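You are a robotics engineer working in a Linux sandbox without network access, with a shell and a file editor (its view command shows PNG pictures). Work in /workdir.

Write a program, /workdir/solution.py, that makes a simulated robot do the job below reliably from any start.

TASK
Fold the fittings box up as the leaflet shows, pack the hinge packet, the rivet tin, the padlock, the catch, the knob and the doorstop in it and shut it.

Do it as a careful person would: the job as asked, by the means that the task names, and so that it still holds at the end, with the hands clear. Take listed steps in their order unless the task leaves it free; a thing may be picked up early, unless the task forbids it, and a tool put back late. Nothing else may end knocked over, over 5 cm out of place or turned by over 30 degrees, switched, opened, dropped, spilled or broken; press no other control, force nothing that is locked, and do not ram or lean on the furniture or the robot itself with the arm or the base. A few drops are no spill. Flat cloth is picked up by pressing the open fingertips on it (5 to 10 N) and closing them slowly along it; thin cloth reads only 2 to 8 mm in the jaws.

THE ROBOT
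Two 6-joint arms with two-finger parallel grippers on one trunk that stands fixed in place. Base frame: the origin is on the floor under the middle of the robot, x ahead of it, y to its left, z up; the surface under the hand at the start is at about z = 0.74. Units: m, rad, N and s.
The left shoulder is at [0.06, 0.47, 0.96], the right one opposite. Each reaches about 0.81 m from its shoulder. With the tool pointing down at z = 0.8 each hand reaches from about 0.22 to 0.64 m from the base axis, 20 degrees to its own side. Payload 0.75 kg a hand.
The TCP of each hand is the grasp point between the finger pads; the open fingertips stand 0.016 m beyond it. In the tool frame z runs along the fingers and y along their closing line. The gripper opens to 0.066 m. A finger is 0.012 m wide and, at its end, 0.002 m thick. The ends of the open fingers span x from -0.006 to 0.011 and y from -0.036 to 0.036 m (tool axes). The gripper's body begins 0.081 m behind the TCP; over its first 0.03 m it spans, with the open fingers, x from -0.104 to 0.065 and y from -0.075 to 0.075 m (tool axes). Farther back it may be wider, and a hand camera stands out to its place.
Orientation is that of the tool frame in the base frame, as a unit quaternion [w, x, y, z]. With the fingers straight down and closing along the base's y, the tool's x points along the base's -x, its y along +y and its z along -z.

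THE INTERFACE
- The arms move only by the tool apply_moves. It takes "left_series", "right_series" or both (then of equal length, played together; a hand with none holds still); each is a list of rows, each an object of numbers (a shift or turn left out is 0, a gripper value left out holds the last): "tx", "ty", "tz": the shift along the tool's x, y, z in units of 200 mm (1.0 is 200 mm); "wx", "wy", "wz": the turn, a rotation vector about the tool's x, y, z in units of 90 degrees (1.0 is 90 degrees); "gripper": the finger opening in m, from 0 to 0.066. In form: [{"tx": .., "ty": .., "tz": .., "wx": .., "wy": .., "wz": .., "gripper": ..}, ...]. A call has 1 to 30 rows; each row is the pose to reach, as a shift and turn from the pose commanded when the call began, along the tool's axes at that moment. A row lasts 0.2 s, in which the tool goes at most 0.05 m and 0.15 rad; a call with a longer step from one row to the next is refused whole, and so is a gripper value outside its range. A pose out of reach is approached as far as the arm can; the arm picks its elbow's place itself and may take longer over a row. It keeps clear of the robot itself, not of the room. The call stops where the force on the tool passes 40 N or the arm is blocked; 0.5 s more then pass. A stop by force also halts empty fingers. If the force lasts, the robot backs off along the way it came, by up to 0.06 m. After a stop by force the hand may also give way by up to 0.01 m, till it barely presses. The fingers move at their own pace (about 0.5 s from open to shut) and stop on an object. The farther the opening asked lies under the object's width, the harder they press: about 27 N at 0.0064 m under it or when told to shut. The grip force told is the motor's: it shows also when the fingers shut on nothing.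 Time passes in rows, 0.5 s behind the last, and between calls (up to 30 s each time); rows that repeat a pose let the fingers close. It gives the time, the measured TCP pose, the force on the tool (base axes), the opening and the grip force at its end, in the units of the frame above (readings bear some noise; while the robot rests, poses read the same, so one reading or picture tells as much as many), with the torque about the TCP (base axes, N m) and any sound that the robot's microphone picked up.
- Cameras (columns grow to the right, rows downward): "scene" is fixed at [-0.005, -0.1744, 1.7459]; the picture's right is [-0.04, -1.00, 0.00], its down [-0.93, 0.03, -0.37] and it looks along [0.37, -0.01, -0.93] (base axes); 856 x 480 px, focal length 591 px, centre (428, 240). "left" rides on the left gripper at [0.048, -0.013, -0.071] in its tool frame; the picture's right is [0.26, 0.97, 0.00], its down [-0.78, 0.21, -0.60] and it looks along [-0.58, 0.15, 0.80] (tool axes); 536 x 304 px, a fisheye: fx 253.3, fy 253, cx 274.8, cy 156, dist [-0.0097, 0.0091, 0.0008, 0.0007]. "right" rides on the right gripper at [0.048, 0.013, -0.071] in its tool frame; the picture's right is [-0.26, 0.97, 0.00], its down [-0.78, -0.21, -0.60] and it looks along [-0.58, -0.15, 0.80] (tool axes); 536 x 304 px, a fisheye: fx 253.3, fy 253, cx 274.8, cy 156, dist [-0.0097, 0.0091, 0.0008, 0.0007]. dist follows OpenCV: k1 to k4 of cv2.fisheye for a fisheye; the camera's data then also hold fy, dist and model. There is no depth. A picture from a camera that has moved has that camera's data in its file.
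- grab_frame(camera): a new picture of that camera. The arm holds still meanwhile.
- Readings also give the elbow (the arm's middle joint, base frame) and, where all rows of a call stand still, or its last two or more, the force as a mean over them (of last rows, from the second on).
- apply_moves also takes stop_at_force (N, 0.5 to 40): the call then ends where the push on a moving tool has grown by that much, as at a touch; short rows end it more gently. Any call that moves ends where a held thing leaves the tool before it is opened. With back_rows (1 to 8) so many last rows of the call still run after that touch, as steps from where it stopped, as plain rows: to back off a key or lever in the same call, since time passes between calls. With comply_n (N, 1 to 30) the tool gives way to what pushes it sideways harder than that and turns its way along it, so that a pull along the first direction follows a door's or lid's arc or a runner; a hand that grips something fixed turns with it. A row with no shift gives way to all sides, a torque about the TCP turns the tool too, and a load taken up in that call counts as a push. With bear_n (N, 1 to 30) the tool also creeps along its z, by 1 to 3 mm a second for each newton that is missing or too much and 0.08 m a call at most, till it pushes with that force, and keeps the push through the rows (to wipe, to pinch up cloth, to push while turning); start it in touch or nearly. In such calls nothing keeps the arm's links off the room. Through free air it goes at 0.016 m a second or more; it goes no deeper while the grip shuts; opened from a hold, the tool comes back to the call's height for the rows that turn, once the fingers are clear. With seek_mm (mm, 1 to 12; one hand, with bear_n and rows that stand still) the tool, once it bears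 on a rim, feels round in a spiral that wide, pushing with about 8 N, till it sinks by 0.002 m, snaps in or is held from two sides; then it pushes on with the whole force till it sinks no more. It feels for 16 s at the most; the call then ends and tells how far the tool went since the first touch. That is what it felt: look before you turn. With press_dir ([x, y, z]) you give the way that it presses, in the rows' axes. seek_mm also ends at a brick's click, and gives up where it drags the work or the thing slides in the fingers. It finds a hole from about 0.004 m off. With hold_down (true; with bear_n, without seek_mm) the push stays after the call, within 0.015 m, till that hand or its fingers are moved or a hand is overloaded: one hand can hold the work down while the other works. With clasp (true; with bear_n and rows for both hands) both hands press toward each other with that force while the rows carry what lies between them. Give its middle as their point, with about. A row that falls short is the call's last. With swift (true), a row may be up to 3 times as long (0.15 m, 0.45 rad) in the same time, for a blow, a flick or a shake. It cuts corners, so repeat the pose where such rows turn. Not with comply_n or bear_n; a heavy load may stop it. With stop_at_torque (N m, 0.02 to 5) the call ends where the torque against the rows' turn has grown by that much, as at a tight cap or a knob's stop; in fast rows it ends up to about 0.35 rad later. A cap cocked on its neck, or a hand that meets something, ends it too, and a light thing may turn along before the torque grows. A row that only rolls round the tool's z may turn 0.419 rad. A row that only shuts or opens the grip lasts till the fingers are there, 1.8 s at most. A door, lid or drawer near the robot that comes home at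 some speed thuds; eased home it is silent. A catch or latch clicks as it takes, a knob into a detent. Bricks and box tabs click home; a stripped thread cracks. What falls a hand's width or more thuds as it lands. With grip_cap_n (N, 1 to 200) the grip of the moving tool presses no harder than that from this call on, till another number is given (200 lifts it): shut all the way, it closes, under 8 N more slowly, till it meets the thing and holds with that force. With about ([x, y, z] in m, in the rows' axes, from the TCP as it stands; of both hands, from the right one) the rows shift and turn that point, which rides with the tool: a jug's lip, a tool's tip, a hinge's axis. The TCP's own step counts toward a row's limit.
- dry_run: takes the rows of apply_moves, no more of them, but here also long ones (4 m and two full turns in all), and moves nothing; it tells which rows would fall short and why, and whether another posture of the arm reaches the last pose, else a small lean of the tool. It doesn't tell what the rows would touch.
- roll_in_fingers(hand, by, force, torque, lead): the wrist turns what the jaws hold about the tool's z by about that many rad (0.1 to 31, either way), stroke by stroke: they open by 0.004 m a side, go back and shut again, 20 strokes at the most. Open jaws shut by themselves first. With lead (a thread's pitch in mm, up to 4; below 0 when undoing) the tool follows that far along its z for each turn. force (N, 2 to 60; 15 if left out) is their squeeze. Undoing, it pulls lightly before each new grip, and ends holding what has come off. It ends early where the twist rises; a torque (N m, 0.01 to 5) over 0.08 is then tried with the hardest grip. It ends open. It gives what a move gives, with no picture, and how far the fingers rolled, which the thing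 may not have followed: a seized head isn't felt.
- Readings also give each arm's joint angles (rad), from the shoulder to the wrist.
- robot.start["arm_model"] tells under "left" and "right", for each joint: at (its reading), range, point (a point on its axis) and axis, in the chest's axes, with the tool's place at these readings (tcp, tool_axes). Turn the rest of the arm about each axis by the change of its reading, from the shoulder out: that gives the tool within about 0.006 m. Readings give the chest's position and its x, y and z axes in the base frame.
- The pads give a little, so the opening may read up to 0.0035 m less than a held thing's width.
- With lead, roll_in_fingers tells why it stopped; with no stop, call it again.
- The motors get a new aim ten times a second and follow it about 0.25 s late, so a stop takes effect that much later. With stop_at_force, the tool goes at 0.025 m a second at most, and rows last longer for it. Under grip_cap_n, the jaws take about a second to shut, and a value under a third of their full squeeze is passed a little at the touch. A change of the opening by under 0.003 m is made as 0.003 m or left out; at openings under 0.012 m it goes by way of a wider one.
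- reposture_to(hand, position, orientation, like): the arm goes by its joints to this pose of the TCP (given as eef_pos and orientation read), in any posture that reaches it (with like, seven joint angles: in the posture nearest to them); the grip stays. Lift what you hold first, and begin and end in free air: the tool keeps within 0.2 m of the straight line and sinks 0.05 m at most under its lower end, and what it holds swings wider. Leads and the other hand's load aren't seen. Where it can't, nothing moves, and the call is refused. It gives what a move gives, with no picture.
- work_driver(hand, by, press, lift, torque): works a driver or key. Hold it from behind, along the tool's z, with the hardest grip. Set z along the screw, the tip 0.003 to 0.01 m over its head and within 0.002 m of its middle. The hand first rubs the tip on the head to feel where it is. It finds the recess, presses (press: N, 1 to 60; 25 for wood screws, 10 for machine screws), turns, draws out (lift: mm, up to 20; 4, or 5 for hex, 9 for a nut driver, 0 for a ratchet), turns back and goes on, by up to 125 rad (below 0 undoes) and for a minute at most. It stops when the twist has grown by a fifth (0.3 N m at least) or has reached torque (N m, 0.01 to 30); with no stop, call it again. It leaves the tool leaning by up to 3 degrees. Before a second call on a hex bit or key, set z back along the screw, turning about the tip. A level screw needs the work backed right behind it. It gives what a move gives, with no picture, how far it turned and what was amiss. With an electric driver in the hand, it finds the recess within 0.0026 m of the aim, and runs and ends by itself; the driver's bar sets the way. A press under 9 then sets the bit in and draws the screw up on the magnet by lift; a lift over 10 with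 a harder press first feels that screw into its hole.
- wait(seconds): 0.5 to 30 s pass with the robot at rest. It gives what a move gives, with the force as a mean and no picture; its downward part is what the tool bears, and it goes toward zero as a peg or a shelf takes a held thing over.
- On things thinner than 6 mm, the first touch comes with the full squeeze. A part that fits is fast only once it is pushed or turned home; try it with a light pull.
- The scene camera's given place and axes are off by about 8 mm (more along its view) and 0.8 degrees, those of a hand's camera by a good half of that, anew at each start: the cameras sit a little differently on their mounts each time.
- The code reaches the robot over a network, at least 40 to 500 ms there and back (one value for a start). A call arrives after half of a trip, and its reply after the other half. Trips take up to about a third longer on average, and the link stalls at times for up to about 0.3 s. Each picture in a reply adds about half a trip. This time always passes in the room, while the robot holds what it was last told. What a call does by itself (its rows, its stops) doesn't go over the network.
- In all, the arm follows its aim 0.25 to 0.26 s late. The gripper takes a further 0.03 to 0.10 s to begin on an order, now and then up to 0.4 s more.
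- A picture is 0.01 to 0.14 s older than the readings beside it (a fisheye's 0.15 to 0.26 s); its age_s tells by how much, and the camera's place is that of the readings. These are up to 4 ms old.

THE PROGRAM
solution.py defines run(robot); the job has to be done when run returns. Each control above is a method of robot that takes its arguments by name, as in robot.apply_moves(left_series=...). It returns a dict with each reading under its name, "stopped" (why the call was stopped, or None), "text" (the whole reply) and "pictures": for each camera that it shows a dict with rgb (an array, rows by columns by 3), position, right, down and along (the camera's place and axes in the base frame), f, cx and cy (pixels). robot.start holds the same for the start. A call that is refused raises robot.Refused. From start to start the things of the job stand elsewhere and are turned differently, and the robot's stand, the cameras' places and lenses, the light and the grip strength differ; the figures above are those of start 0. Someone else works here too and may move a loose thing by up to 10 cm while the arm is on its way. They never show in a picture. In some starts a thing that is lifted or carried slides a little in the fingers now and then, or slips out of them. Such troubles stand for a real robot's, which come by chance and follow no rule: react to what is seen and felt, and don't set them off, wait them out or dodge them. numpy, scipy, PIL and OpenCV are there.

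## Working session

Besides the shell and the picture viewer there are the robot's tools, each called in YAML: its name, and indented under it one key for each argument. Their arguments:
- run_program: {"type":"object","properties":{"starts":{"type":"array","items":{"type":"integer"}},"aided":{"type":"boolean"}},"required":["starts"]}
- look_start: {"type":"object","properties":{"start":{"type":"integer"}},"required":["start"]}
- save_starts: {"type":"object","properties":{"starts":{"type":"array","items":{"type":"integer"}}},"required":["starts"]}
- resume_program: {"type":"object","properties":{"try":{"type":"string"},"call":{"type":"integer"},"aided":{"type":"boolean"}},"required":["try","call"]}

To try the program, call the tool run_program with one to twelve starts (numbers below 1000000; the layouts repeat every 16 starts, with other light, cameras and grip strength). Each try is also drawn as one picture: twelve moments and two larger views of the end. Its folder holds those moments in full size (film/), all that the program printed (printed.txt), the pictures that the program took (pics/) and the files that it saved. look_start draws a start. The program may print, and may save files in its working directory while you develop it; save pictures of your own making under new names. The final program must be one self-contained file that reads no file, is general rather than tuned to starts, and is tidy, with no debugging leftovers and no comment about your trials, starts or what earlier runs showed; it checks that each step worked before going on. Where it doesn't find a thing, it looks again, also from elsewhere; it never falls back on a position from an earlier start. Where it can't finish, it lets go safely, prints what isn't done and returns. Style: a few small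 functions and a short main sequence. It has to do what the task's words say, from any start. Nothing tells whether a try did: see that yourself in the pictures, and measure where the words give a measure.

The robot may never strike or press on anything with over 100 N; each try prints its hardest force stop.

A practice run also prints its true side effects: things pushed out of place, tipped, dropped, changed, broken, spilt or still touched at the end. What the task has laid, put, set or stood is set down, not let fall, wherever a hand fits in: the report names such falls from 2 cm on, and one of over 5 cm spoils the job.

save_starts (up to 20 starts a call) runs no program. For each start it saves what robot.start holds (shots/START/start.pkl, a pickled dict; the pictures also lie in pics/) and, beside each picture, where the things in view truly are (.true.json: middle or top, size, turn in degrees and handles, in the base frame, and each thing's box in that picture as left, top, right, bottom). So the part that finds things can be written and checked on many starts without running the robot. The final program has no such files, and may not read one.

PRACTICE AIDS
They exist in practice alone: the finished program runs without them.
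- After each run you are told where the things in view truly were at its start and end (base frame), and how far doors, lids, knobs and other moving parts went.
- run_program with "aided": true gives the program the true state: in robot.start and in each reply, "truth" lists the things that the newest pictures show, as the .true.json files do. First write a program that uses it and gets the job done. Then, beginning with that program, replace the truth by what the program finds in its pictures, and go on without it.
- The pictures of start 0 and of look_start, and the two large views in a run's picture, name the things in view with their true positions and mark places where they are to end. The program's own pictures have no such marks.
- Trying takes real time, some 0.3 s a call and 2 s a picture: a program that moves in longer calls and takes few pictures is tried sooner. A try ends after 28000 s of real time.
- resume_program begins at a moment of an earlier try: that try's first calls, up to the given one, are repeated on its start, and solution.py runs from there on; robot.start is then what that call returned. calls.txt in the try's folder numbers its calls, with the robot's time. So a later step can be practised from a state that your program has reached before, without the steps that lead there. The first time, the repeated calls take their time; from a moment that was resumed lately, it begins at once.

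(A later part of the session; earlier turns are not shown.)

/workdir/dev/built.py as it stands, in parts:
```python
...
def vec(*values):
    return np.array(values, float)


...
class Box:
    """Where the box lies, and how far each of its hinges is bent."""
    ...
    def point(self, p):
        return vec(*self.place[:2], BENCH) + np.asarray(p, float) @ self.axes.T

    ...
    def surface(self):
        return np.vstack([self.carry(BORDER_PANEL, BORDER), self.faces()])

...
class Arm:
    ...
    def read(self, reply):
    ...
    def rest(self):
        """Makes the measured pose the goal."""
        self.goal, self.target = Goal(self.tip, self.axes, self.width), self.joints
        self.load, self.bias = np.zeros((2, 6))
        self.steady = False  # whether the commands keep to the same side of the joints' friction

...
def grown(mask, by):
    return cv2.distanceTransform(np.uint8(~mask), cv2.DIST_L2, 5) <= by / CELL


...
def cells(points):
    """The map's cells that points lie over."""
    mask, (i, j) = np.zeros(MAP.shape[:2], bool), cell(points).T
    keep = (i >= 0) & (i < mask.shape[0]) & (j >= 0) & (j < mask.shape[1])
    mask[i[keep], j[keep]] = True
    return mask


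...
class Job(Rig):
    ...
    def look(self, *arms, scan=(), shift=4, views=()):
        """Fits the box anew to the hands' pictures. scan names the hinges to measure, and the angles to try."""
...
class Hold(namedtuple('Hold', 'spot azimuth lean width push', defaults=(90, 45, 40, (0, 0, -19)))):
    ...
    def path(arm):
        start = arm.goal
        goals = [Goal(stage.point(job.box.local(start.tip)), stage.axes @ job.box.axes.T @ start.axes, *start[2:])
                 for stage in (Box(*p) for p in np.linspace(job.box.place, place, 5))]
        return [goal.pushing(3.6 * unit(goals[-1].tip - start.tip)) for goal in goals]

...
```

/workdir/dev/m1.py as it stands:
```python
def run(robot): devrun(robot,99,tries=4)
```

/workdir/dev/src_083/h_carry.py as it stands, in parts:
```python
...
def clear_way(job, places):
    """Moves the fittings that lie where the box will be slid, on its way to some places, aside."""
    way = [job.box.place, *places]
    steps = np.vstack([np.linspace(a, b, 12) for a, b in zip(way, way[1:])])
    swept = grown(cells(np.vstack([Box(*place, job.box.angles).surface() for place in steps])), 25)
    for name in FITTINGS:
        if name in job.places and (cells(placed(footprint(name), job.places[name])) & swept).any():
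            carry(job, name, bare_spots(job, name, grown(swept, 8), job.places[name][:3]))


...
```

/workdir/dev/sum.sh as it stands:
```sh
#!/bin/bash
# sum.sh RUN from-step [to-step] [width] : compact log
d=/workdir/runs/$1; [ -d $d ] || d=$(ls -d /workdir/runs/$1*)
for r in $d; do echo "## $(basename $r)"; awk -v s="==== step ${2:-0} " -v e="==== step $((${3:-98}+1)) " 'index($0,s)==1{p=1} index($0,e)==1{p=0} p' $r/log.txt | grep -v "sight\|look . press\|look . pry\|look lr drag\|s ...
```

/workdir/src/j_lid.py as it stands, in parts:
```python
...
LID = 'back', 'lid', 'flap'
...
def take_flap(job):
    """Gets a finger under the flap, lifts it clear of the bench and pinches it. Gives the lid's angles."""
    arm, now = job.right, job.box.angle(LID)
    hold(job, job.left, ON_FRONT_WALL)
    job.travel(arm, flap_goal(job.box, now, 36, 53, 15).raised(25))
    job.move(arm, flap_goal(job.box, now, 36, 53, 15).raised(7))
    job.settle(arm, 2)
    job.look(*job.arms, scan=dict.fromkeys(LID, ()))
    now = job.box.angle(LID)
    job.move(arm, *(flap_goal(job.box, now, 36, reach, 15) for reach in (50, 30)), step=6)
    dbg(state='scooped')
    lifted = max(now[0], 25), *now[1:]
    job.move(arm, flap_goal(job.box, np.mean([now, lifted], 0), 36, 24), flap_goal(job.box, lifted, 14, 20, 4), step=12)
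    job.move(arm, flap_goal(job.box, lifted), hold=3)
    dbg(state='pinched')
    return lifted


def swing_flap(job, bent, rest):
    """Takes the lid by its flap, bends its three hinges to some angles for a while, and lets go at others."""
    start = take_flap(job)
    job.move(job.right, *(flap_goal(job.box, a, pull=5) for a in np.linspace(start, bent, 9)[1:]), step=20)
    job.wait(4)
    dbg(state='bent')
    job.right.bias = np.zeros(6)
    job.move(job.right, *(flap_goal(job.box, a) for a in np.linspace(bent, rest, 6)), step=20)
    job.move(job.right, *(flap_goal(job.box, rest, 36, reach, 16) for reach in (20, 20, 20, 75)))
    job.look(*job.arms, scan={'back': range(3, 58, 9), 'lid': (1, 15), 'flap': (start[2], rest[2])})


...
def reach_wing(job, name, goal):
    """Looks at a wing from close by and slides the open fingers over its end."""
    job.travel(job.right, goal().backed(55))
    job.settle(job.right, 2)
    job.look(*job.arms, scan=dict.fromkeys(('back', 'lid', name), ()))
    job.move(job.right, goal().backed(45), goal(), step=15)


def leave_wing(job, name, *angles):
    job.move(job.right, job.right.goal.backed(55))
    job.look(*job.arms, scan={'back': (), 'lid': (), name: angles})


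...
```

```bash
cd /workdir; dev/sum.sh 084_start36 6
```

```text
## 084_start36
==== step 6 call 358 t662 cpu1 22:23 getting under the lid
 force 390 right [-12. -17. 26.] pry
390 t714 state lean0.5 [387 11 -1] nbe=-16 l[ 5 -157 9]e[-1 1 0]w39F[ 9 -10 20] r[ 9 -279 4]e[-2 -6 0]w66F[-12 -17 26]
391 t715 state lean0.8 [387 11 -1] nbe=-16 l[ 5 -157 9]e[0 0 0]w39F[ 8 -8 19] r[ 10 -277 5]e[1 1 1]w66F[ -1 -12 19]
392 t716 state lean1 [387 11 -1] nbe=-16 l[ 5 -157 9]e[0 0 0]w39F[ 15 -16 17] r[ 10 -276 6]e[0 2 1]w66F[ -6 -18 20]
394 t722 state pried [386 12 -1] P=6 nbe=-16 l[ 6 -157 9]e[0 1 0]w39F[ 0 3 22] r[ 1 -241 34]e[-9 31 6]w66F[ 0 1 -8]
405 t733 state lean0.5 [385 13 -1] P=6 nbe=-16 l[ 6 -157 9]e[-1 1 0]w39F[-6 7 20] r[ 15 -278 5]e[ 1 -6 0]w66F[ -9 -17 20]
406 t735 state lean0.8 [385 14 -1] P=6 nbe=-16 l[ 6 -158 9]e[0 0 0]w39F[ 8 -6 20] r[ 16 -275 6]e[1 3 1]w66F[ 0 -6 4]
407 t736 state lean1 [385 14 -1] P=6 nbe=-16 l[ 6 -157 9]e[0 0 0]w39F[ 2 3 19] r[ 16 -270 6]e[0 5 1]w66F[-11 -20 16]
409 t742 state pried [382 16 1] P=63 nbe=-16 l[ 4 -158 9]e[0 2 0]w39F[ 7 -3 20] r[ 8 -246 34]e[-1 26 6]w66F[-1 -6 -6]
 force 411 left [ 15. -24. 19.] pry
==== step 7 call 412 t744 cpu4 22:25 the back ears
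440 t790 look r fold_ear 0.44 [384 6 0] [3.3 2.6 0. ] nbe=-17/-16
443 t804 state bent [381 3 0] P=32 nbe=148 l[ 5 68 59]e[0 0 0]w40F[ 2 0 21] r[-69 -23 23]e[2 2 0]w12F[-2 -8 2]
447 t808 look lr fold_ear 0.44 [385 5 0] [ 3.6 1.8 -0.4] nbe=87/87
452 t816 look r fold_ear 0.43 [387 7 0] [6. 3.8 0. ] fbe=-1/-1
455 t830 state bent [382 3 0] P=32 fbe=154 l[ 4 68 59]e[0 0 0]w40F[ 1 1 20] r[ 81 -21 27]e[2 2 3]w11F[-12 -13 4]
459 t834 look lr fold_ear 0.42 [386 6 0] [4.5 2.9 0.3] fbe=91/91
==== step 8 call 459 t834 cpu8 22:27 the back wall
465 t842 look lr take_flap 0.45 [388 5 1] [6. 2.4 1.2] B=-0/-0 L=-0/0 P=32/32
466 t845 state scooped [382 3 0] P=32 l[ 4 68 59]e[0 0 0]w40F[ 2 1 19] r[ 15 -285 15]e[-1 -2 1]w35F[-12 -8 17]
469 t849 state pinched [382 3 0] L=13 P=28 l[ 4 68 58]e[0 1 0]w40F[-3 4 21] r[ 15 -251 100]e[-1 4 3]w2F[4 0 2]
472 t859 state bent [381 2 0] L=8 l[ 5 70 58]e[0 1 0]w40F[-2 2 20] r[ 12 -51 213]e[-1 -1 -2]w2F[ -9 -16 -4]
477 t864 look lr swing_flap 0.42 [388 6 0] [5.6 2.8 0.4] B=41/-0 L=-1/-0 P=12/12
==== step 9 call 477 t864 cpu10 22:28 the wings
483 t873 look lr reach_wing 0.44 [387 4 0] [5.3 1.2 0.5] B=40/-0 L=0/-0 nw=1/0
486 t878 state pinched [382 3 0] P=13 l[ 4 67 59]e[0 0 0]w40F[-1 1 20] r[-111 -164 126]e[ 0 -2 2]w2F[-1 -1 -2]
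489 t888 state bent [382 4 0] L=-15 P=-22 nw=126 l[ 5 67 59]e[1 0 0]w40F[ 0 2 20] r[ -71 -151 135]e[-2 -4 0]w2F[-12 -15 11]
495 t895 look lr leave_wing 0.39 [388 7 1] [4.6 2.6 0.6] B=39/-0 L=-3/-1 P=2/-4 nw=70/70
501 t904 look lr reach_wing 0.37 [386 4 2] [-0.3 -1.8 -1.3] B=44/-0 L=-6/-0 P=11/-2 nw=58/70
503 t910 state squeezed [387 6 3] P=4 nw=144 l[ 4 66 58]e[2 1 0]w40F[ 0 1 20] r[ -82 -156 124]e[-6 3 -2]w12F[-9 -3 2]
505 t914 state bent [387 6 3] P=4 nw=170 l[ 4 65 58]e[2 1 0]w40F[ 0 2 21] r[ -81 -159 122]e[-5 3 -2]w4F[0 1 3]
510 t918 look lr leave_wing 0.41 [392 8 4] [5.3 1.6 1. ] B=40/-0 L=1/0 nw=94/95
514 t925 look lr reach_wing 0.44 [393 10 4] [5.5 4.3 0.6] B=41/-0 L=-0/0 fw=0/0
517 t931 state pinched [387 6 3] P=4 l[ 4 65 58]e[2 1 0]w40F[ 0 1 20] r[ 125 -158 121]e[-1 0 -3]w2F[4 1 0]
520 t941 state bent [387 6 4] P=-26 fw=126 l[ 5 65 58]e[2 1 0]w40F[ 0 1 20] r[ 79 -145 133]e[-1 -1 -2]w2F[ 8 5 -5]
526 t947 look lr leave_wing 0.40 [391 9 4] [ 4.4 3.2 -0.3] B=42/-0 L=-5/0 P=5/-4 fw=70/70
532 t956 look lr reach_wing 0.36 [391 7 2] [6.5 3.2 0.2] B=49/-0 L=-10/0 P=4/-2 fw=72/70
535 t964 state squeezed [377 1 -3] fw=118 l[ 4 70 59]e[-1 0 1]w39F[ 1 0 12] r[ 100 -143 131]e[0 3 5]w14F[ 8 2 -6]
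537 t968 state bent [377 1 -2] L=-5 fw=164 l[ 6 70 59]e[-1 0 1]w40F[ 1 0 12] r[ 97 -145 132]e[0 5 8]w3F[12 4 0]
542 t972 look lr leave_wing 0.39 [383 8 -2] [5.5 7.3 0.6] B=50/-0 L=-14/1 P=8/-0 fw=93/92
==== step 10 call 542 t972 cpu14 22:31 the flap
547 t979 look lr take_flap 0.40 [384 6 -2] [ 6.7 4.5 -0.2] B=48/-0 L=-9/0 P=0/-0
548 t982 state scooped [377 1 -2] nw=95 l[ 5 69 59]e[-2 -1 1]w40F[ 1 0 11] r[ 8 -232 147]e[-1 2 2]w36F[-4 -4 2]
551 t985 state pinched [377 2 -2] P=3 nw=95 l[ 5 68 59]e[-2 -1 1]w40F[ 0 -1 11] r[ 10 -228 139]e[1 2 2]w2F[2 3 4]
554 t996 state bent [376 1 -3] P=113 nw=95 l[ 4 69 59]e[-2 -1 1]w40F[ 1 0 10] r[ 14 -220 109]e[1 3 1]w2F[-6 -8 2]
559 t1001 look lr swing_flap 0.41 [382 1 -2] [ 5.7 0. -0.3] B=41/-0 L=-2/0 P=74/59
==== step 11 call 560 t1005 cpu17 22:31 packing
```

View /workdir/runs/084_start36/film.png

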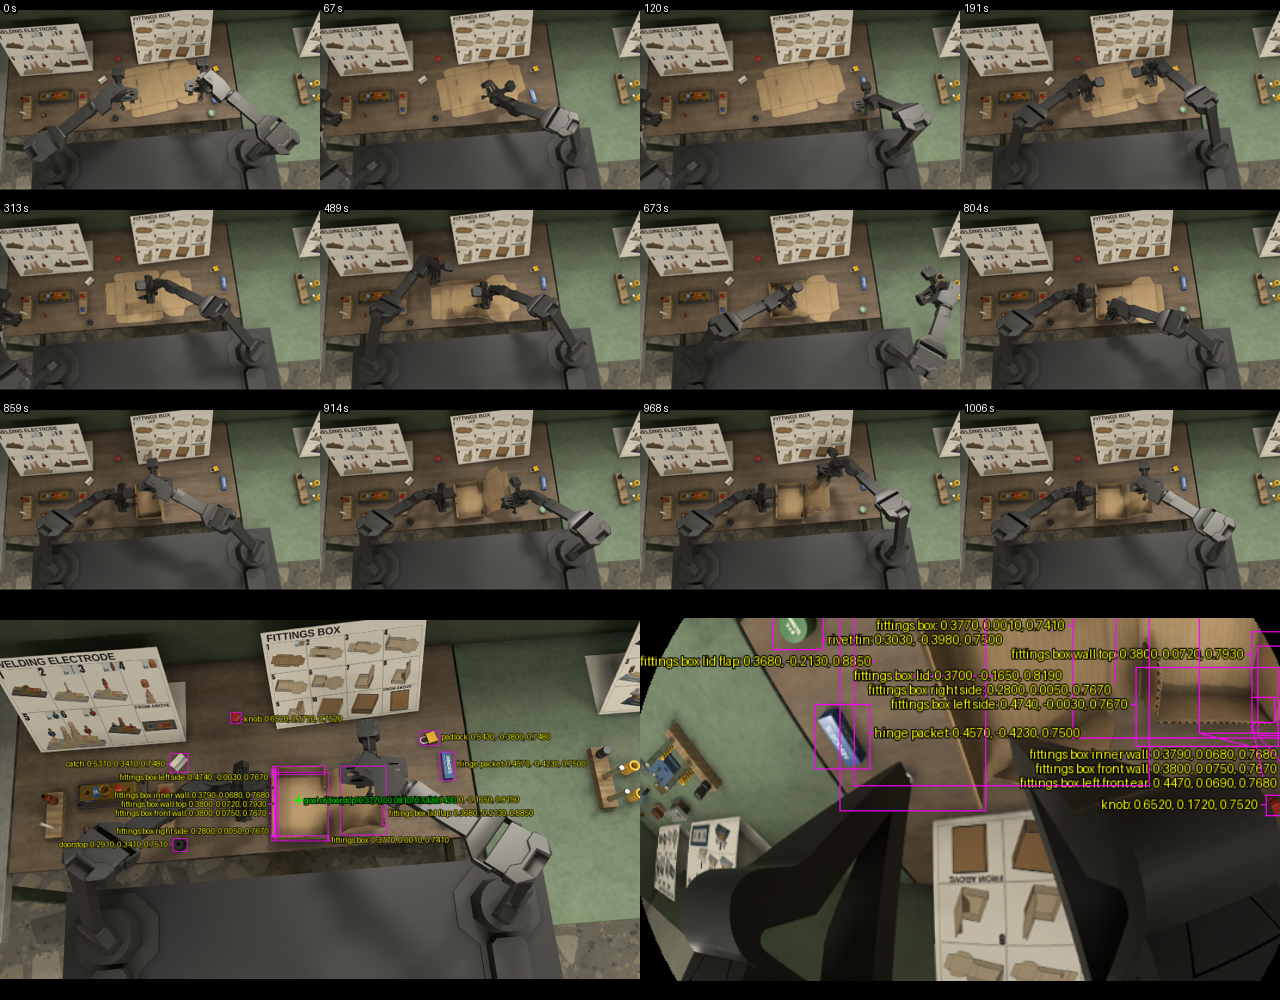

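```bash
cd /workdir; nproc; grep '==== step' runs/082_start36/log.txt; grep '==== step' runs/080_start0/log.txt; ls -la --time-style=full-iso runs/083_start1000 runs/083_start1005 | head -30; ls -d runs/08[0-4]* | tr '\n' ' '
```

```text
2
==== step 0 call 0 t0 cpu0 20:32 finding the box
==== step 1 call 28 t76 cpu10 20:33 making room
==== step 2 call 147 t305 cpu25 20:38 the side walls
==== step 3 call 208 t413 cpu28 20:40 the front ears
==== step 4 call 257 t508 cpu32 20:43 the front wall
==== step 5 call 337 t629 cpu36 20:45 locking the front wall
==== step 6 call 358 t662 cpu36 20:46 the wings and the flap
==== step 7 call 471 t852 cpu42 20:51 the back ears and the back wall
==== step 0 call 0 t0 cpu0 19:36 finding the box
==== step 1 call 32 t93 cpu10 19:38 making room
==== step 2 call 195 t380 cpu27 19:42 the side walls
==== step 3 call 255 t478 cpu30 19:44 the front ears
==== step 4 call 303 t570 cpu35 19:45 the front wall
==== step 5 call 394 t690 cpu40 19:48 locking the front wall
==== step 6 call 416 t723 cpu40 19:49 the wings and the flap
==== step 7 call 592 t1004 cpu53 19:54 the back ears
==== step 8 call 658 t1121 cpu59 19:57 the back wall
==== step 9 call 684 t1169 cpu61 19:58 packing
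==== step 10 call 796 t1367 cpu65 20:01 shutting the lid
==== step 11 call 889 t1542 cpu83 20:05 end
runs/083_start1000:
total 1516
drwxr-xr-x   4 agent agent    4096 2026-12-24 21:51:16.579650730 +0000 .
drwxr-xr-x 133 agent agent    4096 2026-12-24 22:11:20.635701515 +0000 ..
-rw-r--r--   1 agent agent   19859 1970-01-01 00:00:00.000000000 +0000 calls.txt
drwxr-xr-x   2 agent agent    4096 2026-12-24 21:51:16.515650727 +0000 film
-rw-r--r--   1 agent agent 1416693 1970-01-01 00:00:00.000000000 +0000 film.png
drwxr-xr-x   2 agent agent   12288 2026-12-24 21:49:56.247647341 +0000 pics
-rw-r--r--   1 agent agent     229 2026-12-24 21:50:25.847648590 +0000 printed.txt
-rw-r--r--   1 agent agent   86015 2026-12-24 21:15:54.884947610 +0000 solution.py

runs/083_start1005:
total 1580
drwxr-xr-x   4 agent agent    4096 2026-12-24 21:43:30.463631070 +0000 .
drwxr-xr-x 133 agent agent    4096 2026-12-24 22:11:20.635701515 +0000 ..
-rw-r--r--   1 agent agent   16624 1970-01-01 00:00:00.000000000 +0000 calls.txt
drwxr-xr-x   2 agent agent    4096 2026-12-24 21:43:30.387631066 +0000 film
-rw-r--r--   1 agent agent 1482068 1970-01-01 00:00:00.000000000 +0000 film.png
drwxr-xr-x   2 agent agent   12288 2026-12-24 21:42:19.200278660 +0000 pics
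-rw-r--r--   1 agent agent      36 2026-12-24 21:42:44.559629133 +0000 printed.txt
-rw-r--r--   1 agent agent   86015 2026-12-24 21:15:19.395559743 +0000 solution.py
runs/080_start0 runs/080_start1 runs/080_start13 runs/080_start14 runs/080_start2 runs/080_start3 runs/080_start6 runs/080_start8 runs/081_start12 runs/081_start13 runs/081_start14 runs/081_start15 runs/082_start36 runs/082_start37 runs/082_start39 runs/082_start41 runs/082_start42 runs/082_start43 runs/082_start44 runs/082_start45 runs/082_start46 runs/082_start47 runs/083_start1000 runs/083_start1001 runs/083_start1002 runs/083_start1003 runs/083_start1004 runs/083_start1005 runs/084_start36 
```

```bash
cd /workdir; diff dev/src_083/j_lid.py src/j_lid.py | grep -n -A60 'def tuck_flap\|def press_lid' | tail -70; cat runs/083_start1000/printed.txt runs/083_start1004/printed.txt
```

```text
Trouble: the flap has not gone in
Trouble: the lid does not stay shut
Trouble: the flap has not gone in
Trouble: the flap has not gone in
Trouble: a pose is out of reach
Trouble: a pose is out of reach
Not done: shutting the lid
Trouble: stopped in row 3 (right hand): the held thing left the tool; the commanded pose is now the measured one
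Trouble: the catch is out of reach
Trouble: the lid does not stay shut
Trouble: the lid does not stay shut
Trouble: the flap has not gone in
Trouble: the flap has not gone in
Trouble: the flap has not gone in
Trouble: the flap has not gone in
Not done: shutting the lid
```

```bash
cd /workdir; for r in runs/080* runs/082* runs/083*; do echo $(basename $r) $(stat -c %y $r/solution.py | cut -c12-16) $(stat -c %y $r/film.png | cut -c12-16) $(stat -c %y $r | cut -c12-16) $(grep '==== step' $r/log.txt 2>/dev/null| sed -n '1p;$p' | awk '{print $3":"$8}'); done; sed -n '/^def tuck_flap/,$p' dev/src_083/j_lid.py; sed -n '/^def shut/,/^STEPS/p' dev/src_083/k_main.py
```

```text
080_start0 19:36 00:00 20:06 0:19:36 11:20:05
080_start1 19:36 00:00 20:02 0:19:36 10:19:57
080_start13 19:36 00:00 19:46 0:19:36 2:19:41
080_start14 19:36 00:00 19:36 0:19:36 0:19:36
080_start2 19:36 00:00 20:02 0:19:36 11:20:01
080_start3 19:36 00:00 20:00 0:19:36 11:19:59
080_start6 19:36 00:00 20:09 0:19:36 10:20:02
080_start8 19:36 00:00 20:03 0:19:36 11:20:02
082_start36 20:32 00:00 20:59 0:20:32 7:20:51
082_start37 20:32 00:00 20:59 0:20:32 7:20:49
082_start39 20:32 00:00 20:59 0:20:32 7:20:51
082_start41 20:33 00:00 21:00 0:20:33 7:20:51
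082_start42 20:33 00:00 20:59 0:20:33 7:20:51
082_start43 20:32 00:00 21:04 0:20:32 10:21:03
082_start44 20:32 00:00 21:01 0:20:32 7:20:52
082_start45 20:32 00:00 21:01 0:20:32 10:20:59
082_start46 20:32 00:00 20:58 0:20:32 7:20:49
082_start47 20:32 00:00 21:00 0:20:32 7:20:51
083_start1000 21:15 00:00 21:51
083_start1001 21:15 00:00 21:49
083_start1002 21:15 00:00 21:49
083_start1003 21:15 00:00 21:46
083_start1004 21:15 00:00 22:01
083_start1005 21:15 00:00 21:43
def tuck_flap(job):
    """Backs the box with one hand while the other guides the flap in behind the front wall."""
    def goal(angles, reach=26, off=0, force=0, down=0):
        p, axes = job.box.on('flap', (0, -263.3 - reach, -SKIN - off), dict(zip(LID, angles)))
        return at(job.box, p, FRONT.axes(45), 31, FRONT.finger, axes[:, 2] * force - UP * down)

    def behind(v, z=39, force=0):
        return at(job.box, (0, v, z), tool(90, 45), push=(0, force, 0))

    (left, right), now = job.arms, vec(*job.box.angle(LID))
    job.travel(left, goal(now, 50, 35))
    job.move(left, goal(now, off=12))
    job.settle(left, 2)
    job.move(left, goal(now + (0, 2, 3), force=1), step=5)
    dbg(state='touched')
    job.move(right, lid_goal(job.box, *now[:2], off=15), behind(-100, 70), behind(-95))
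    job.move(right, behind(-82, force=2), step=5)
    job.settle(right, 2)
    dbg(state='backed')
    job.move(left, *(goal((90, 64, a), force=1 + 3 * ramp(a, 60, 100)) for a in np.linspace(now[2] + 10, 118, 5)), step=8)
    dbg(state='118')
    job.move(left, goal((90, 70, 118), force=4, down=1.5), goal((90, 78, 116), force=4, down=1.5), step=6)
    dbg(state='78')
    job.move(left, at(job.box, (0, 75, 60), FRONT.axes(45), 31, FRONT.finger), step=5)
    job.move(left, at(job.box, (0, 120, 110), FRONT.axes(45), 31), also=[behind(-82)], step=10)
    job.look(left, scan={LID: [pose for pose in LID_POSES if pose[0] > 60 and pose[1] > 30]})
    if turned_over(job.box) < 155:
        raise Failed('the flap has not gone in')


def press_lid(job):
    """Presses the lid home near its front edge."""
    def goal(z, force=0):
        return at(job.box, (0, 52, z), FRONT.axes(20), 0, push=(0, 0, -force))

    job.travel(job.left, goal(110))
    job.move(job.left, goal(54, 4), goal(54, 12), step=8)
    job.wait(6)
    dbg(state='home')
    job.move(job.left, goal(110), step=10)
    job.box.angles.update(zip(LID, (88, 94, 85)))
def shut(job):
    if turned_over(job.box) < 155:
        raise_lid(job)
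        tip_lid(job)
        tuck_flap(job)
    press_lid(job)
    review(job)
    if turned_over(job.box) < 175:
        raise Failed('the lid does not stay shut')


STEPS = {'finding the box': get_ready, 'making room': make_room, 'the side walls': fold_sides,
```

```bash
cd /workdir; python3 - <<'E'
p='src/j_lid.py'; s=open(p).read()
s=s.replace("job.look(*job.arms, scan=dict.fromkeys(LID, ()))","job.look(*job.arms, scan={'back': (), 'flap': ()})")
s=s.replace("""    job.look(*job.arms, scan={'back': range(3, 58, 9), 'lid': (1, 15), 'flap': (start[2], rest[2])})""","""    job.box.angles['lid'] = 0
    job.look(*job.arms, scan={'back': range(3, 58, 9), 'flap': (start[2], rest[2])})""")
s=s.replace("job.look(*job.arms, scan=dict.fromkeys(('back', 'lid', name), ()))","job.look(*job.arms, scan={'back': (), name: ()})")
s=s.replace("job.look(*job.arms, scan={'back': (), 'lid': (), name: angles})","job.look(*job.arms, scan={'back': (), name: angles})")
open(p,'w').write(s)
p='src/h_carry.py'; s=open(p).read()
s=s.replace("""    swept = grown(cells(np.vstack([Box(*place, job.box.angles).surface() for place in steps])), 25)
""","""    finger = Box(*places[-1]).point(vec((0, -320, 0), (0, -335, 0)))  # where one goes under the flap
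    swept = grown(cells(np.vstack([finger, *(Box(*place, job.box.angles).surface() for place in steps)])), 25)
""")
open(p,'w').write(s)
E
echo 'def run(robot): devrun(robot,99,tries=3)' > dev/m1.py; python3 dev/build.py dev/m1.py; python3 -c "import sys; sys.path.insert(0,'dev'); import built"; cp -r src dev/src_085
```

```text
(no output)
```

run_program:
  starts: [1000,1004,48,49,50,51,53,55,58,61,62,63]
  aided: true

```text
start 1000: the program ran to its end; ended at 1190 s after 725 calls; force stops 0; side effects: order box roll is still touched; picture: runs/085_start1000/film.png
truly, at the start (base frame, m): fittings box middle [0.349, -0.024, 0.741], turned 153.0 degrees; hinge packet middle [0.308, -0.38, 0.75], turned 151.0 degrees; fittings box inside top [0.349, -0.025, 0.743], turned 153.0 degrees; rivet tin middle [0.501, -0.356, 0.75], turned 149.0 degrees; padlock middle [0.422, -0.358, 0.748], turned 8.0 degrees; catch middle [0.25, 0.198, 0.748], turned 0.0 degrees; knob middle [0.633, 0.281, 0.752], turned -103.0 degrees; doorstop middle [0.295, 0.284, 0.751], turned 34.0 degrees; fittings box right front ear middle [0.286, 0.121, 0.741], turned to -0.0 degrees (shut 90.0, open 0.0); fittings box front wall middle [0.395, 0.065, 0.741], turned to -0.0 degrees (shut 90.0, open 0.0); fittings box wall top middle [0.408, 0.091, 0.741], turned to -0.0 degrees (shut 90.0, open 0.0); fittings box inner wall middle [0.421, 0.116, 0.741], turned to -0.0 degrees (shut 90.0, open 0.0); fittings box right side middle [0.241, 0.032, 0.741], turned to 0.0 degrees (shut 90.0, open 0.0); fittings box left lid wing middle [0.359, -0.25, 0.741], turned to 0.0 degrees (shut 90.0, open 0.0); fittings box left front ear middle [0.504, 0.01, 0.741],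 turned to -0.0 degrees (shut 90.0, open 0.0); fittings box left back ear middle [0.413, -0.168, 0.741], turned to 0.0 degrees (shut 90.0, open 0.0)
truly, at the end (base frame, m): fittings box middle [0.384, 0.016, 0.741], turned -170.0 degrees; hinge packet middle [0.308, -0.38, 0.75], turned 151.0 degrees; fittings box inside top [0.384, 0.014, 0.743], turned -170.0 degrees; rivet tin middle [0.501, -0.356, 0.75], turned 149.0 degrees; padlock middle [0.573, -0.427, 0.748], turned -4.0 degrees; catch middle [0.256, 0.447, 0.748], turned 46.0 degrees; knob middle [0.633, 0.281, 0.752], turned -103.0 degrees; doorstop middle [0.346, 0.323, 0.751], turned 45.0 degrees; fittings box wall top middle [0.371, 0.085, 0.793], turned to 86.1 degrees (shut 90.0, open 0.0); fittings box inner wall middle [0.372, 0.082, 0.768], turned to 93.1 degrees (shut 90.0, open 0.0); fittings box front wall middle [0.371, 0.089, 0.767], turned to 89.8 degrees (shut 90.0, open 0.0); fittings box left front ear middle [0.438, 0.097, 0.767], turned to 89.6 degrees (shut 90.0, open 0.0); fittings box left lid wing middle [0.515, -0.16, 0.766], turned to 72.1 degrees (shut 90.0, open 0.0); fittings box lid flap middle [0.434, -0.264, 0.752], turned to 0.8 degrees (shut 90.0, open 0.0); fittings box right side middle [0.288, -0.001, 0.767], turned to 89.1 degrees (shut 90.0, open 0.0); fittings box left side middle [0.479, 0.033, 0.767], turned to 89.0 degrees (shut 90.0, open 0.0)
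truly, parts that move: fittings box right front ear turns from 90 (shut) to 0 (open) degrees: -0 at the start, -28.5 to 137.8 on the way, 89.6 at the end; fittings box front wall turns from 90 (shut) to 0 (open) degrees: -0 at the start, -0.1 to 90.5 on the way, 89.8 at the end; fittings box wall top turns from 90 (shut) to 0 (open) degrees: -0 at the start, -1.3 to 97.1 on the way, 86.1 at the end; fittings box inner wall turns from 90 (shut) to 0 (open) degrees: -0 at the start, -1 to 109.4 on the way, 93.1 at the end; fittings box right side turns from 90 (shut) to 0 (open) degrees: 0 at the start, 0 to 147 on the way, 89.1 at the end; fittings box left lid wing turns from 90 (shut) to 0 (open) degrees: 0 at the start, 0 to 127.4 on the way, 72.1 at the end; fittings box left front ear turns from 90 (shut) to 0 (open) degrees: -0 at the start, -9.4 to 138.6 on the way, 89.6 at the end; fittings box left back ear turns from 90 (shut) to 0 (open) degrees: 0 at the start, -9.3 to 155 on the way, 90.9 at the end
Trouble: the far wing does not stay in
Trouble: the far wing does not stay in
Trouble: the far wing does not stay in
stopped in step 9

start 1004: the program ran to its end; ended at 1012 s after 477 calls; force stops 3, the hardest at 44 N; side effects: order box roll is still touched; picture: runs/085_start1004/film.png
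truly, at the start (base frame, m): fittings box middle [0.399, 0.006, 0.741], turned 169.0 degrees; hinge packet middle [0.448, -0.398, 0.75], turned -76.0 degrees; fittings box inside top [0.399, 0.005, 0.743], turned 169.0 degrees; rivet tin middle [0.714, -0.375, 0.75], turned -101.0 degrees; padlock middle [0.585, -0.269, 0.748], turned 13.0 degrees; catch middle [0.366, 0.314, 0.748], turned 40.0 degrees; knob middle [0.444, 0.296, 0.752], turned -21.0 degrees; doorstop middle [0.301, 0.262, 0.751], turned 74.0 degrees; die spring middle [0.326, -0.882, 0.762], turned -90.0 degrees; die spring middle [0.406, -0.882, 0.762], turned -90.0 degrees; fittings box right side middle [0.279, 0.029, 0.741], turned to 0.0 degrees (shut 90.0, open 0.0); fittings box right front ear middle [0.298, 0.127, 0.741], turned to -0.0 degrees (shut 90.0, open 0.0); fittings box front wall middle [0.418, 0.104, 0.741], turned to -0.0 degrees (shut 90.0, open 0.0); fittings box right back ear middle [0.261, -0.069, 0.741], turned to 0.0 degrees (shut 90.0, open 0.0); fittings box wall top middle [0.423, 0.133, 0.741], turned to -0.0 degrees (shut 90.0, open 0.0); fittings box inner wall middle [0.428, 0.161, 0.741], turned to -0.0 degrees (shut 90.0, open 0.0)
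truly, at the end (base frame, m): fittings box middle [0.377, 0.011, 0.741], turned -178.0 degrees; hinge packet middle [0.448, -0.398, 0.75], turned -76.0 degrees; fittings box inside top [0.377, 0.009, 0.743], turned -178.0 degrees; rivet tin middle [0.714, -0.375, 0.75], turned -101.0 degrees; padlock middle [0.585, -0.269, 0.748], turned 13.0 degrees; catch middle [0.366, 0.314, 0.748], turned 40.0 degrees; knob middle [0.503, 0.328, 0.752], turned -21.0 degrees; doorstop middle [0.302, 0.345, 0.751], turned 74.0 degrees; fittings box wall top middle [0.375, 0.082, 0.793], turned to 81.5 degrees (shut 90.0, open 0.0); fittings box lid flap middle [0.385, -0.273, 0.746], turned to 13.3 degrees (shut 90.0, open 0.0); fittings box inner wall middle [0.375, 0.078, 0.768], turned to 97.6 degrees (shut 90.0, open 0.0); fittings box front wall middle [0.375, 0.085, 0.767], turned to 89.5 degrees (shut 90.0, open 0.0); fittings box left front ear middle [0.442, 0.084, 0.768], turned to 89.6 degrees (shut 90.0, open 0.0); fittings box right front ear middle [0.307, 0.08, 0.768], turned to 89.6 degrees (shut 90.0, open 0.0); fittings box lid middle [0.383, -0.184, 0.742], turned to -0.0 degrees (shut 90.0, open 0.0); fittings box left side middle [0.474, 0.014, 0.767], turned to 88.8 degrees (shut 90.0, open 0.0)
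truly, parts that move: fittings box right side turns from 90 (shut) to 0 (open) degrees: 0 at the start, 0 to 146.9 on the way, 88.8 at the end; fittings box right front ear turns from 90 (shut) to 0 (open) degrees: -0 at the start, -28.1 to 136.6 on the way, 89.6 at the end; fittings box front wall turns from 90 (shut) to 0 (open) degrees: -0 at the start, -0.1 to 91 on the way, 89.5 at the end; fittings box right back ear turns from 90 (shut) to 0 (open) degrees: 0 at the start, -28 to 145.6 on the way, 86 at the end; fittings box wall top turns from 90 (shut) to 0 (open) degrees: -0 at the start, -1.4 to 97 on the way, 81.5 at the end; fittings box inner wall turns from 90 (shut) to 0 (open) degrees: -0 at the start, -1.2 to 110.5 on the way, 97.6 at the end; fittings box left front ear turns from 90 (shut) to 0 (open) degrees: -0 at the start, -4.6 to 136.3 on the way, 89.6 at the end; fittings box back wall turns from 90 (shut) to 0 (open) degrees: -0 at the start, -0.9 to 2.4 on the way, -0.9 at the end
Trouble: a call was refused: 0 is not a number from 0.5 to 30
Trouble: stopped in row 6 (right hand): the force on the tool passed its limit at 40 N (the readings are from after the stop); the commanded pose is now the measured one
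Trouble: stopped in row 6 (right hand): the force on the tool passed its limit at 40 N (the readings are from after the stop); the commanded pose is now the measured one
Trouble: stopped in row 6 (right hand): the force on the tool passed its limit at 44 N (the readings are from after the stop); the commanded pose is now the measured one
stopped in step 8

start 48: the program ran to its end; ended at 1869 s after 1033 calls; force stops 5, the hardest at 40 N; side effects: order box lid is still touched; pack catch does not stay where it was left; pack rivets does not stay where it was left; pack padlock does not stay where it was left; pack hinges does not stay where it was left; order box does not stay where it was left; picture: runs/085_start48/film.png
truly, at the start (base frame, m): fittings box middle [0.391, -0.166, 0.741], turned 159.0 degrees; hinge packet middle [0.306, -0.532, 0.75], turned 62.0 degrees; fittings box inside top [0.391, -0.168, 0.743], turned 159.0 degrees; rivet tin middle [0.555, -0.358, 0.75], turned -12.0 degrees; padlock middle [0.395, -0.462, 0.748], turned -167.0 degrees; catch middle [0.298, 0.192, 0.748], turned 112.0 degrees; knob middle [0.391, 0.18, 0.752], turned -83.0 degrees; doorstop middle [0.576, 0.173, 0.751], turned 49.0 degrees; fittings box right front ear middle [0.313, -0.029, 0.741], turned to -0.0 degrees (shut 90.0, open 0.0); fittings box left lid wing middle [0.425, -0.39, 0.741], turned to 0.0 degrees (shut 90.0, open 0.0); fittings box lid middle [0.322, -0.348, 0.741], turned to -0.0 degrees (shut 90.0, open 0.0); fittings box right side middle [0.277, -0.123, 0.741], turned to 0.0 degrees (shut 90.0, open 0.0); fittings box lid flap middle [0.29, -0.432, 0.741], turned to 0.0 degrees (shut 90.0, open 0.0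); fittings box inner wall middle [0.447, -0.019, 0.741], turned to -0.0 degrees (shut 90.0, open 0.0); fittings box wall top middle [0.437, -0.046, 0.741], turned to -0.0 degrees (shut 90.0, open 0.0); fittings box left back ear middle [0.47, -0.302, 0.741], turned to 0.0 degrees (shut 90.0, open 0.0)
truly, at the end (base frame, m): fittings box middle [0.367, 0.028, 0.767], turned 163.0 degrees; hinge packet middle [0.313, 0.045, 0.779], turned 73.0 degrees; fittings box inside top [0.367, 0.027, 0.769], turned 163.0 degrees; rivet tin middle [0.416, 0.017, 0.778], turned 1.0 degrees; padlock middle [0.356, 0.004, 0.787], turned -109.0 degrees; catch middle [0.426, 0.055, 0.761], turned 73.0 degrees; doorstop middle [0.377, 0.068, 0.765], turned 102.0 degrees; fittings box lid flap middle [0.386, 0.093, 0.923], turned to 19.9 degrees (shut 90.0, open 0.0); fittings box lid middle [0.364, 0.018, 0.881], turned to 57.1 degrees (shut 90.0, open 0.0); fittings box wall top middle [0.391, 0.109, 0.79], turned to 91.9 degrees (shut 90.0, open 0.0); fittings box front wall middle [0.39, 0.104, 0.765], turned to 89.4 degrees (shut 90.0, open 0.0); fittings box inner wall middle [0.388, 0.097, 0.768], turned to 87.3 degrees (shut 90.0, open 0.0); fittings box right lid wing middle [0.281, 0.056, 0.867], turned to 95.3 degrees (shut 90.0, open 0.0); fittings box left lid wing middle [0.458, 0.004, 0.867], turned to 85.1 degrees (shut 90.0, open 0.0); fittings box back wall middle [0.347, -0.038, 0.819], turned to 69.9 degrees (shut 90.0, open 0.0); fittings box right back ear middle [0.286, 0.005, 0.812], turned to 116.6 degrees (shut 90.0, open 0.0)
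truly, parts that move: fittings box right front ear turns from 90 (shut) to 0 (open) degrees: -0 at the start, -27 to 140.6 on the way, 89.6 at the end; fittings box left lid wing turns from 90 (shut) to 0 (open) degrees: 0 at the start, -0.3 to 159.5 on the way, 85.1 at the end; fittings box lid turns from 90 (shut) to 0 (open) degrees: -0 at the start, -9.7 to 88.5 on the way, 57.1 at the end; fittings box right side turns from 90 (shut) to 0 (open) degrees: 0 at the start, 0 to 145.9 on the way, 89.5 at the end; fittings box lid flap turns from 90 (shut) to 0 (open) degrees: 0 at the start, -24.8 to 116 on the way, 19.9 at the end; fittings box inner wall turns from 90 (shut) to 0 (open) degrees: -0 at the start, -1.6 to 109.3 on the way, 87.3 at the end; fittings box wall top turns from 90 (shut) to 0 (open) degrees: -0 at the start, -0.8 to 97.6 on the way, 91.9 at the end; fittings box left back ear turns from 90 (shut) to 0 (open) degrees: 0 at the start, -7.9 to 154 on the way, 90.8 at the end
Trouble: stopped in row 5 (right hand): the force on the tool passed its limit at 40 N (the readings are from after the stop); the commanded pose is now the measured one
Trouble: stopped in row 7 (right hand): the force on the tool passed its limit at 40 N (the readings are from after the stop); the commanded pose is now the measured one
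Trouble: stopped in row 3 (right hand): the force on the tool passed its limit at 40 N (the readings are from after the stop); the commanded pose is now the measured one
Trouble: the far wing does not stay in
Trouble: the flap does not stay bent
Trouble: the lid does not stay shut
Trouble: stopped in row 9 (right hand): the force on the tool passed its limit at 40 N (the readings are from after the stop); the commanded pose is now the measured one
Trouble: stopped in row 4 (right hand): the force on the tool passed its limit at 40 N (the readings are from after the stop); the commanded pose is now the measured one
stopped in step 12

start 49: the program ran to its end; ended at 927 s after 463 calls; force stops 3, the hardest at 50 N; side effects: order box roll is still touched; picture: runs/085_start49/film.png
truly, at the start (base frame, m): fittings box middle [0.39, 0.049, 0.741], turned 178.0 degrees; hinge packet middle [0.348, -0.34, 0.75], turned -32.0 degrees; fittings box inside top [0.39, 0.048, 0.743], turned 178.0 degrees; rivet tin middle [0.555, -0.208, 0.75], turned 45.0 degrees; padlock middle [0.691, -0.293, 0.748], turned -155.0 degrees; catch middle [0.415, 0.367, 0.748], turned 116.0 degrees; knob middle [0.294, 0.367, 0.752], turned 133.0 degrees; doorstop middle [0.579, 0.17, 0.751], turned -27.0 degrees; fittings box wall top middle [0.393, 0.178, 0.741], turned to -0.0 degrees (shut 90.0, open 0.0); fittings box inner wall middle [0.394, 0.206, 0.741], turned to -0.0 degrees (shut 90.0, open 0.0); fittings box front wall middle [0.392, 0.149, 0.741], turned to -0.0 degrees (shut 90.0, open 0.0); fittings box right front ear middle [0.27, 0.153, 0.741], turned to -0.0 degrees (shut 90.0, open 0.0); fittings box right lid wing middle [0.273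, -0.145, 0.741], turned to 0.0 degrees (shut 90.0, open 0.0); fittings box lid middle [0.384, -0.145, 0.741], turned to 0.0 degrees (shut 90.0, open 0.0); fittings box left front ear middle [0.514, 0.146, 0.741], turned to -0.0 degrees (shut 90.0, open 0.0); fittings box right side middle [0.267, 0.053, 0.741], turned to 0.0 degrees (shut 90.0, open 0.0)
truly, at the end (base frame, m): fittings box middle [0.369, 0.022, 0.742], turned -178.0 degrees; hinge packet middle [0.455, -0.377, 0.75], turned -44.0 degrees; fittings box inside top [0.369, 0.021, 0.743], turned -178.0 degrees; rivet tin middle [0.571, -0.271, 0.75], turned 45.0 degrees; padlock middle [0.691, -0.293, 0.748], turned -155.0 degrees; knob middle [0.294, 0.367, 0.752], turned 133.0 degrees; doorstop middle [0.594, 0.274, 0.751], turned -27.0 degrees; fittings box wall top middle [0.367, 0.093, 0.793], turned to 88.4 degrees (shut 90.0, open 0.0); fittings box lid flap middle [0.379, -0.261, 0.746], turned to 12.2 degrees (shut 90.0, open 0.0); fittings box front wall middle [0.366, 0.097, 0.767], turned to 89.4 degrees (shut 90.0, open 0.0); fittings box inner wall middle [0.367, 0.089, 0.768], turned to 90.8 degrees (shut 90.0, open 0.0); fittings box right front ear middle [0.299, 0.091, 0.767], turned to 89.6 degrees (shut 90.0, open 0.0); fittings box lid middle [0.376, -0.172, 0.742], turned to -0.1 degrees (shut 90.0, open 0.0); fittings box left side middle [0.466, 0.026, 0.767], turned to 89.1 degrees (shut 90.0, open 0.0); fittings box right side middle [0.272, 0.019, 0.767], turned to 89.1 degrees (shut 90.0, open 0.0); fittings box left lid wing middle [0.487, -0.171, 0.742], turned to 0.3 degrees (shut 90.0, open 0.0)
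truly, parts that move: fittings box wall top turns from 90 (shut) to 0 (open) degrees: -0 at the start, -1.4 to 94.2 on the way, 88.4 at the end; fittings box inner wall turns from 90 (shut) to 0 (open) degrees: -0 at the start, -1 to 109.4 on the way, 90.8 at the end; fittings box front wall turns from 90 (shut) to 0 (open) degrees: -0 at the start, -0.1 to 91.1 on the way, 89.4 at the end; fittings box right front ear turns from 90 (shut) to 0 (open) degrees: -0 at the start, -28.8 to 136.5 on the way, 89.6 at the end; fittings box right lid wing turns from 90 (shut) to 0 (open) degrees: 0 at the start, 0 to 0.3 on the way, 0.3 at the end; fittings box lid turns from 90 (shut) to 0 (open) degrees: 0 at the start, -0.2 to 0.1 on the way, -0.1 at the end; fittings box left front ear turns from 90 (shut) to 0 (open) degrees: -0 at the start, -7.3 to 136.7 on the way, 89.6 at the end; fittings box right side turns from 90 (shut) to 0 (open) degrees: 0 at the start, 0 to 147.1 on the way, 89.1 at the end
Trouble: stopped in row 6 (right hand): the force on the tool passed its limit at 49 N (the readings are from after the stop); the commanded pose is now the measured one
Trouble: stopped in row 6 (right hand): the force on the tool passed its limit at 50 N (the readings are from after the stop); the commanded pose is now the measured one
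Trouble: stopped in row 6 (right hand): the force on the tool passed its limit at 50 N (the readings are from after the stop); the commanded pose is now the measured one
stopped in step 8

start 50: the program ran to its end; ended at 90 s after 36 calls; force stops 0; side effects: none; picture: runs/085_start50/film.png
truly, at the start (base frame, m): fittings box middle [0.434, -0.006, 0.741], turned 171.0 degrees; hinge packet middle [0.415, -0.48, 0.75], turned 177.0 degrees; fittings box inside top [0.433, -0.008, 0.743], turned 171.0 degrees; rivet tin middle [0.328, -0.354, 0.75], turned 100.0 degrees; padlock middle [0.519, -0.403, 0.748], turned 176.0 degrees; catch middle [0.536, 0.209, 0.748], turned -7.0 degrees; knob middle [0.323, 0.276, 0.752], turned 88.0 degrees; doorstop middle [0.472, 0.254, 0.751], turned -100.0 degrees; fittings box right front ear middle [0.328, 0.111, 0.741], turned to -0.0 degrees (shut 90.0, open 0.0); fittings box right side middle [0.313, 0.013, 0.741], turned to 0.0 degrees (shut 90.0, open 0.0); fittings box front wall middle [0.449, 0.093, 0.741], turned to -0.0 degrees (shut 90.0, open 0.0); fittings box wall top middle [0.453, 0.121, 0.741], turned to -0.0 degrees (shut 90.0, open 0.0); fittings box inner wall middle [0.457, 0.149, 0.741], turned to -0.0 degrees (shut 90.0, open 0.0); fittings box right back ear middle [0.298, -0.086, 0.741], turned to 0.0 degrees (shut 90.0, open 0.0); fittings box right lid wing middle [0.293, -0.184, 0.741], turned to 0.0 degrees (shut 90.0, open 0.0); fittings box back wall middle [0.418, -0.105, 0.741], turned to -0.0 degrees (shut 90.0, open 0.0)
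truly, at the end (base frame, m): fittings box middle [0.434, -0.006, 0.741], turned 171.0 degrees; hinge packet middle [0.415, -0.48, 0.75], turned 177.0 degrees; fittings box inside top [0.433, -0.008, 0.743], turned 171.0 degrees; rivet tin middle [0.328, -0.354, 0.75], turned 100.0 degrees; padlock middle [0.519, -0.403, 0.748], turned 176.0 degrees; catch middle [0.536, 0.209, 0.748], turned -7.0 degrees; knob middle [0.323, 0.276, 0.752], turned 88.0 degrees; doorstop middle [0.472, 0.254, 0.751], turned -100.0 degrees; water tube middle [0.363, 0.635, 0.783], turned -90.0 degrees; electrode cap middle [0.351, 0.545, 0.752], turned -90.0 degrees; blue hose tail middle [0.363, 0.325, 0.773], turned -90.0 degrees; red hose tail middle [0.439, 0.325, 0.773], turned -90.0 degrees; fittings box lid flap middle [0.39, -0.287, 0.741], turned to 0.0 degrees (shut 90.0, open 0.0); die spring middle [0.326, -0.982, 0.762], turned -90.0 degrees; die spring middle [0.406, -0.982, 0.762], turned -90.0 degrees; leaflet middle [0.69, 0.48, 0.873], turned -90.0 degrees
truly, parts that move: fittings box right front ear turns from 90 (shut) to 0 (open) degrees: -0 at the start, -0 to -0 on the way, -0 at the end; fittings box right side turns from 90 (shut) to 0 (open) degrees: 0 at the start, 0 to 0 on the way, 0 at the end; fittings box front wall turns from 90 (shut) to 0 (open) degrees: -0 at the start, -0 to -0 on the way, -0 at the end; fittings box wall top turns from 90 (shut) to 0 (open) degrees: -0 at the start, -0 to -0 on the way, -0 at the end; fittings box inner wall turns from 90 (shut) to 0 (open) degrees: -0 at the start, -0 to -0 on the way, -0 at the end; fittings box right back ear turns from 90 (shut) to 0 (open) degrees: 0 at the start, 0 to 0 on the way, 0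 at the end; fittings box right lid wing turns from 90 (shut) to 0 (open) degrees: 0 at the start, 0 to 0 on the way, 0 at the end; fittings box back wall turns from 90 (shut) to 0 (open) degrees: -0 at the start, -0 to -0 on the way, -0 at the end
Trouble: the knob is out of reach
Trouble: the knob is out of reach
Trouble: the knob is out of reach
stopped in step 1

start 51: the program ran to its end; ended at 1278 s after 772 calls; force stops 3, the hardest at 50 N; side effects: order box roll is still touched; order box lid is still touched; picture: runs/085_start51/film.png
truly, at the start (base frame, m): fittings box middle [0.431, 0.046, 0.741], turned 175.0 degrees; hinge packet middle [0.342, -0.304, 0.75], turned -164.0 degrees; fittings box inside top [0.431, 0.044, 0.743], turned 175.0 degrees; rivet tin middle [0.449, -0.362, 0.75], turned 37.0 degrees; padlock middle [0.686, -0.288, 0.748], turned 63.0 degrees; catch middle [0.304, 0.286, 0.748], turned -53.0 degrees; knob middle [0.542, 0.375, 0.752], turned 35.0 degrees; doorstop middle [0.468, 0.293, 0.751], turned -63.0 degrees; fittings box right front ear middle [0.318, 0.157, 0.741], turned to -0.0 degrees (shut 90.0, open 0.0); fittings box right side middle [0.309, 0.057, 0.741], turned to 0.0 degrees (shut 90.0, open 0.0); fittings box front wall middle [0.44, 0.146, 0.741], turned to -0.0 degrees (shut 90.0, open 0.0); fittings box wall top middle [0.443, 0.174, 0.741], turned to -0.0 degrees (shut 90.0, open 0.0); fittings box right lid wing middle [0.302, -0.14, 0.741], turned to 0.0 degrees (shut 90.0, open 0.0); fittings box inner wall middle [0.445, 0.203, 0.741], turned to -0.0 degrees (shut 90.0, open 0.0); fittings box lid middle [0.413, -0.147, 0.741], turned to 0.0 degrees (shut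 90.0, open 0.0); fittings box right back ear middle [0.3, -0.041, 0.741], turned to 0.0 degrees (shut 90.0, open 0.0)
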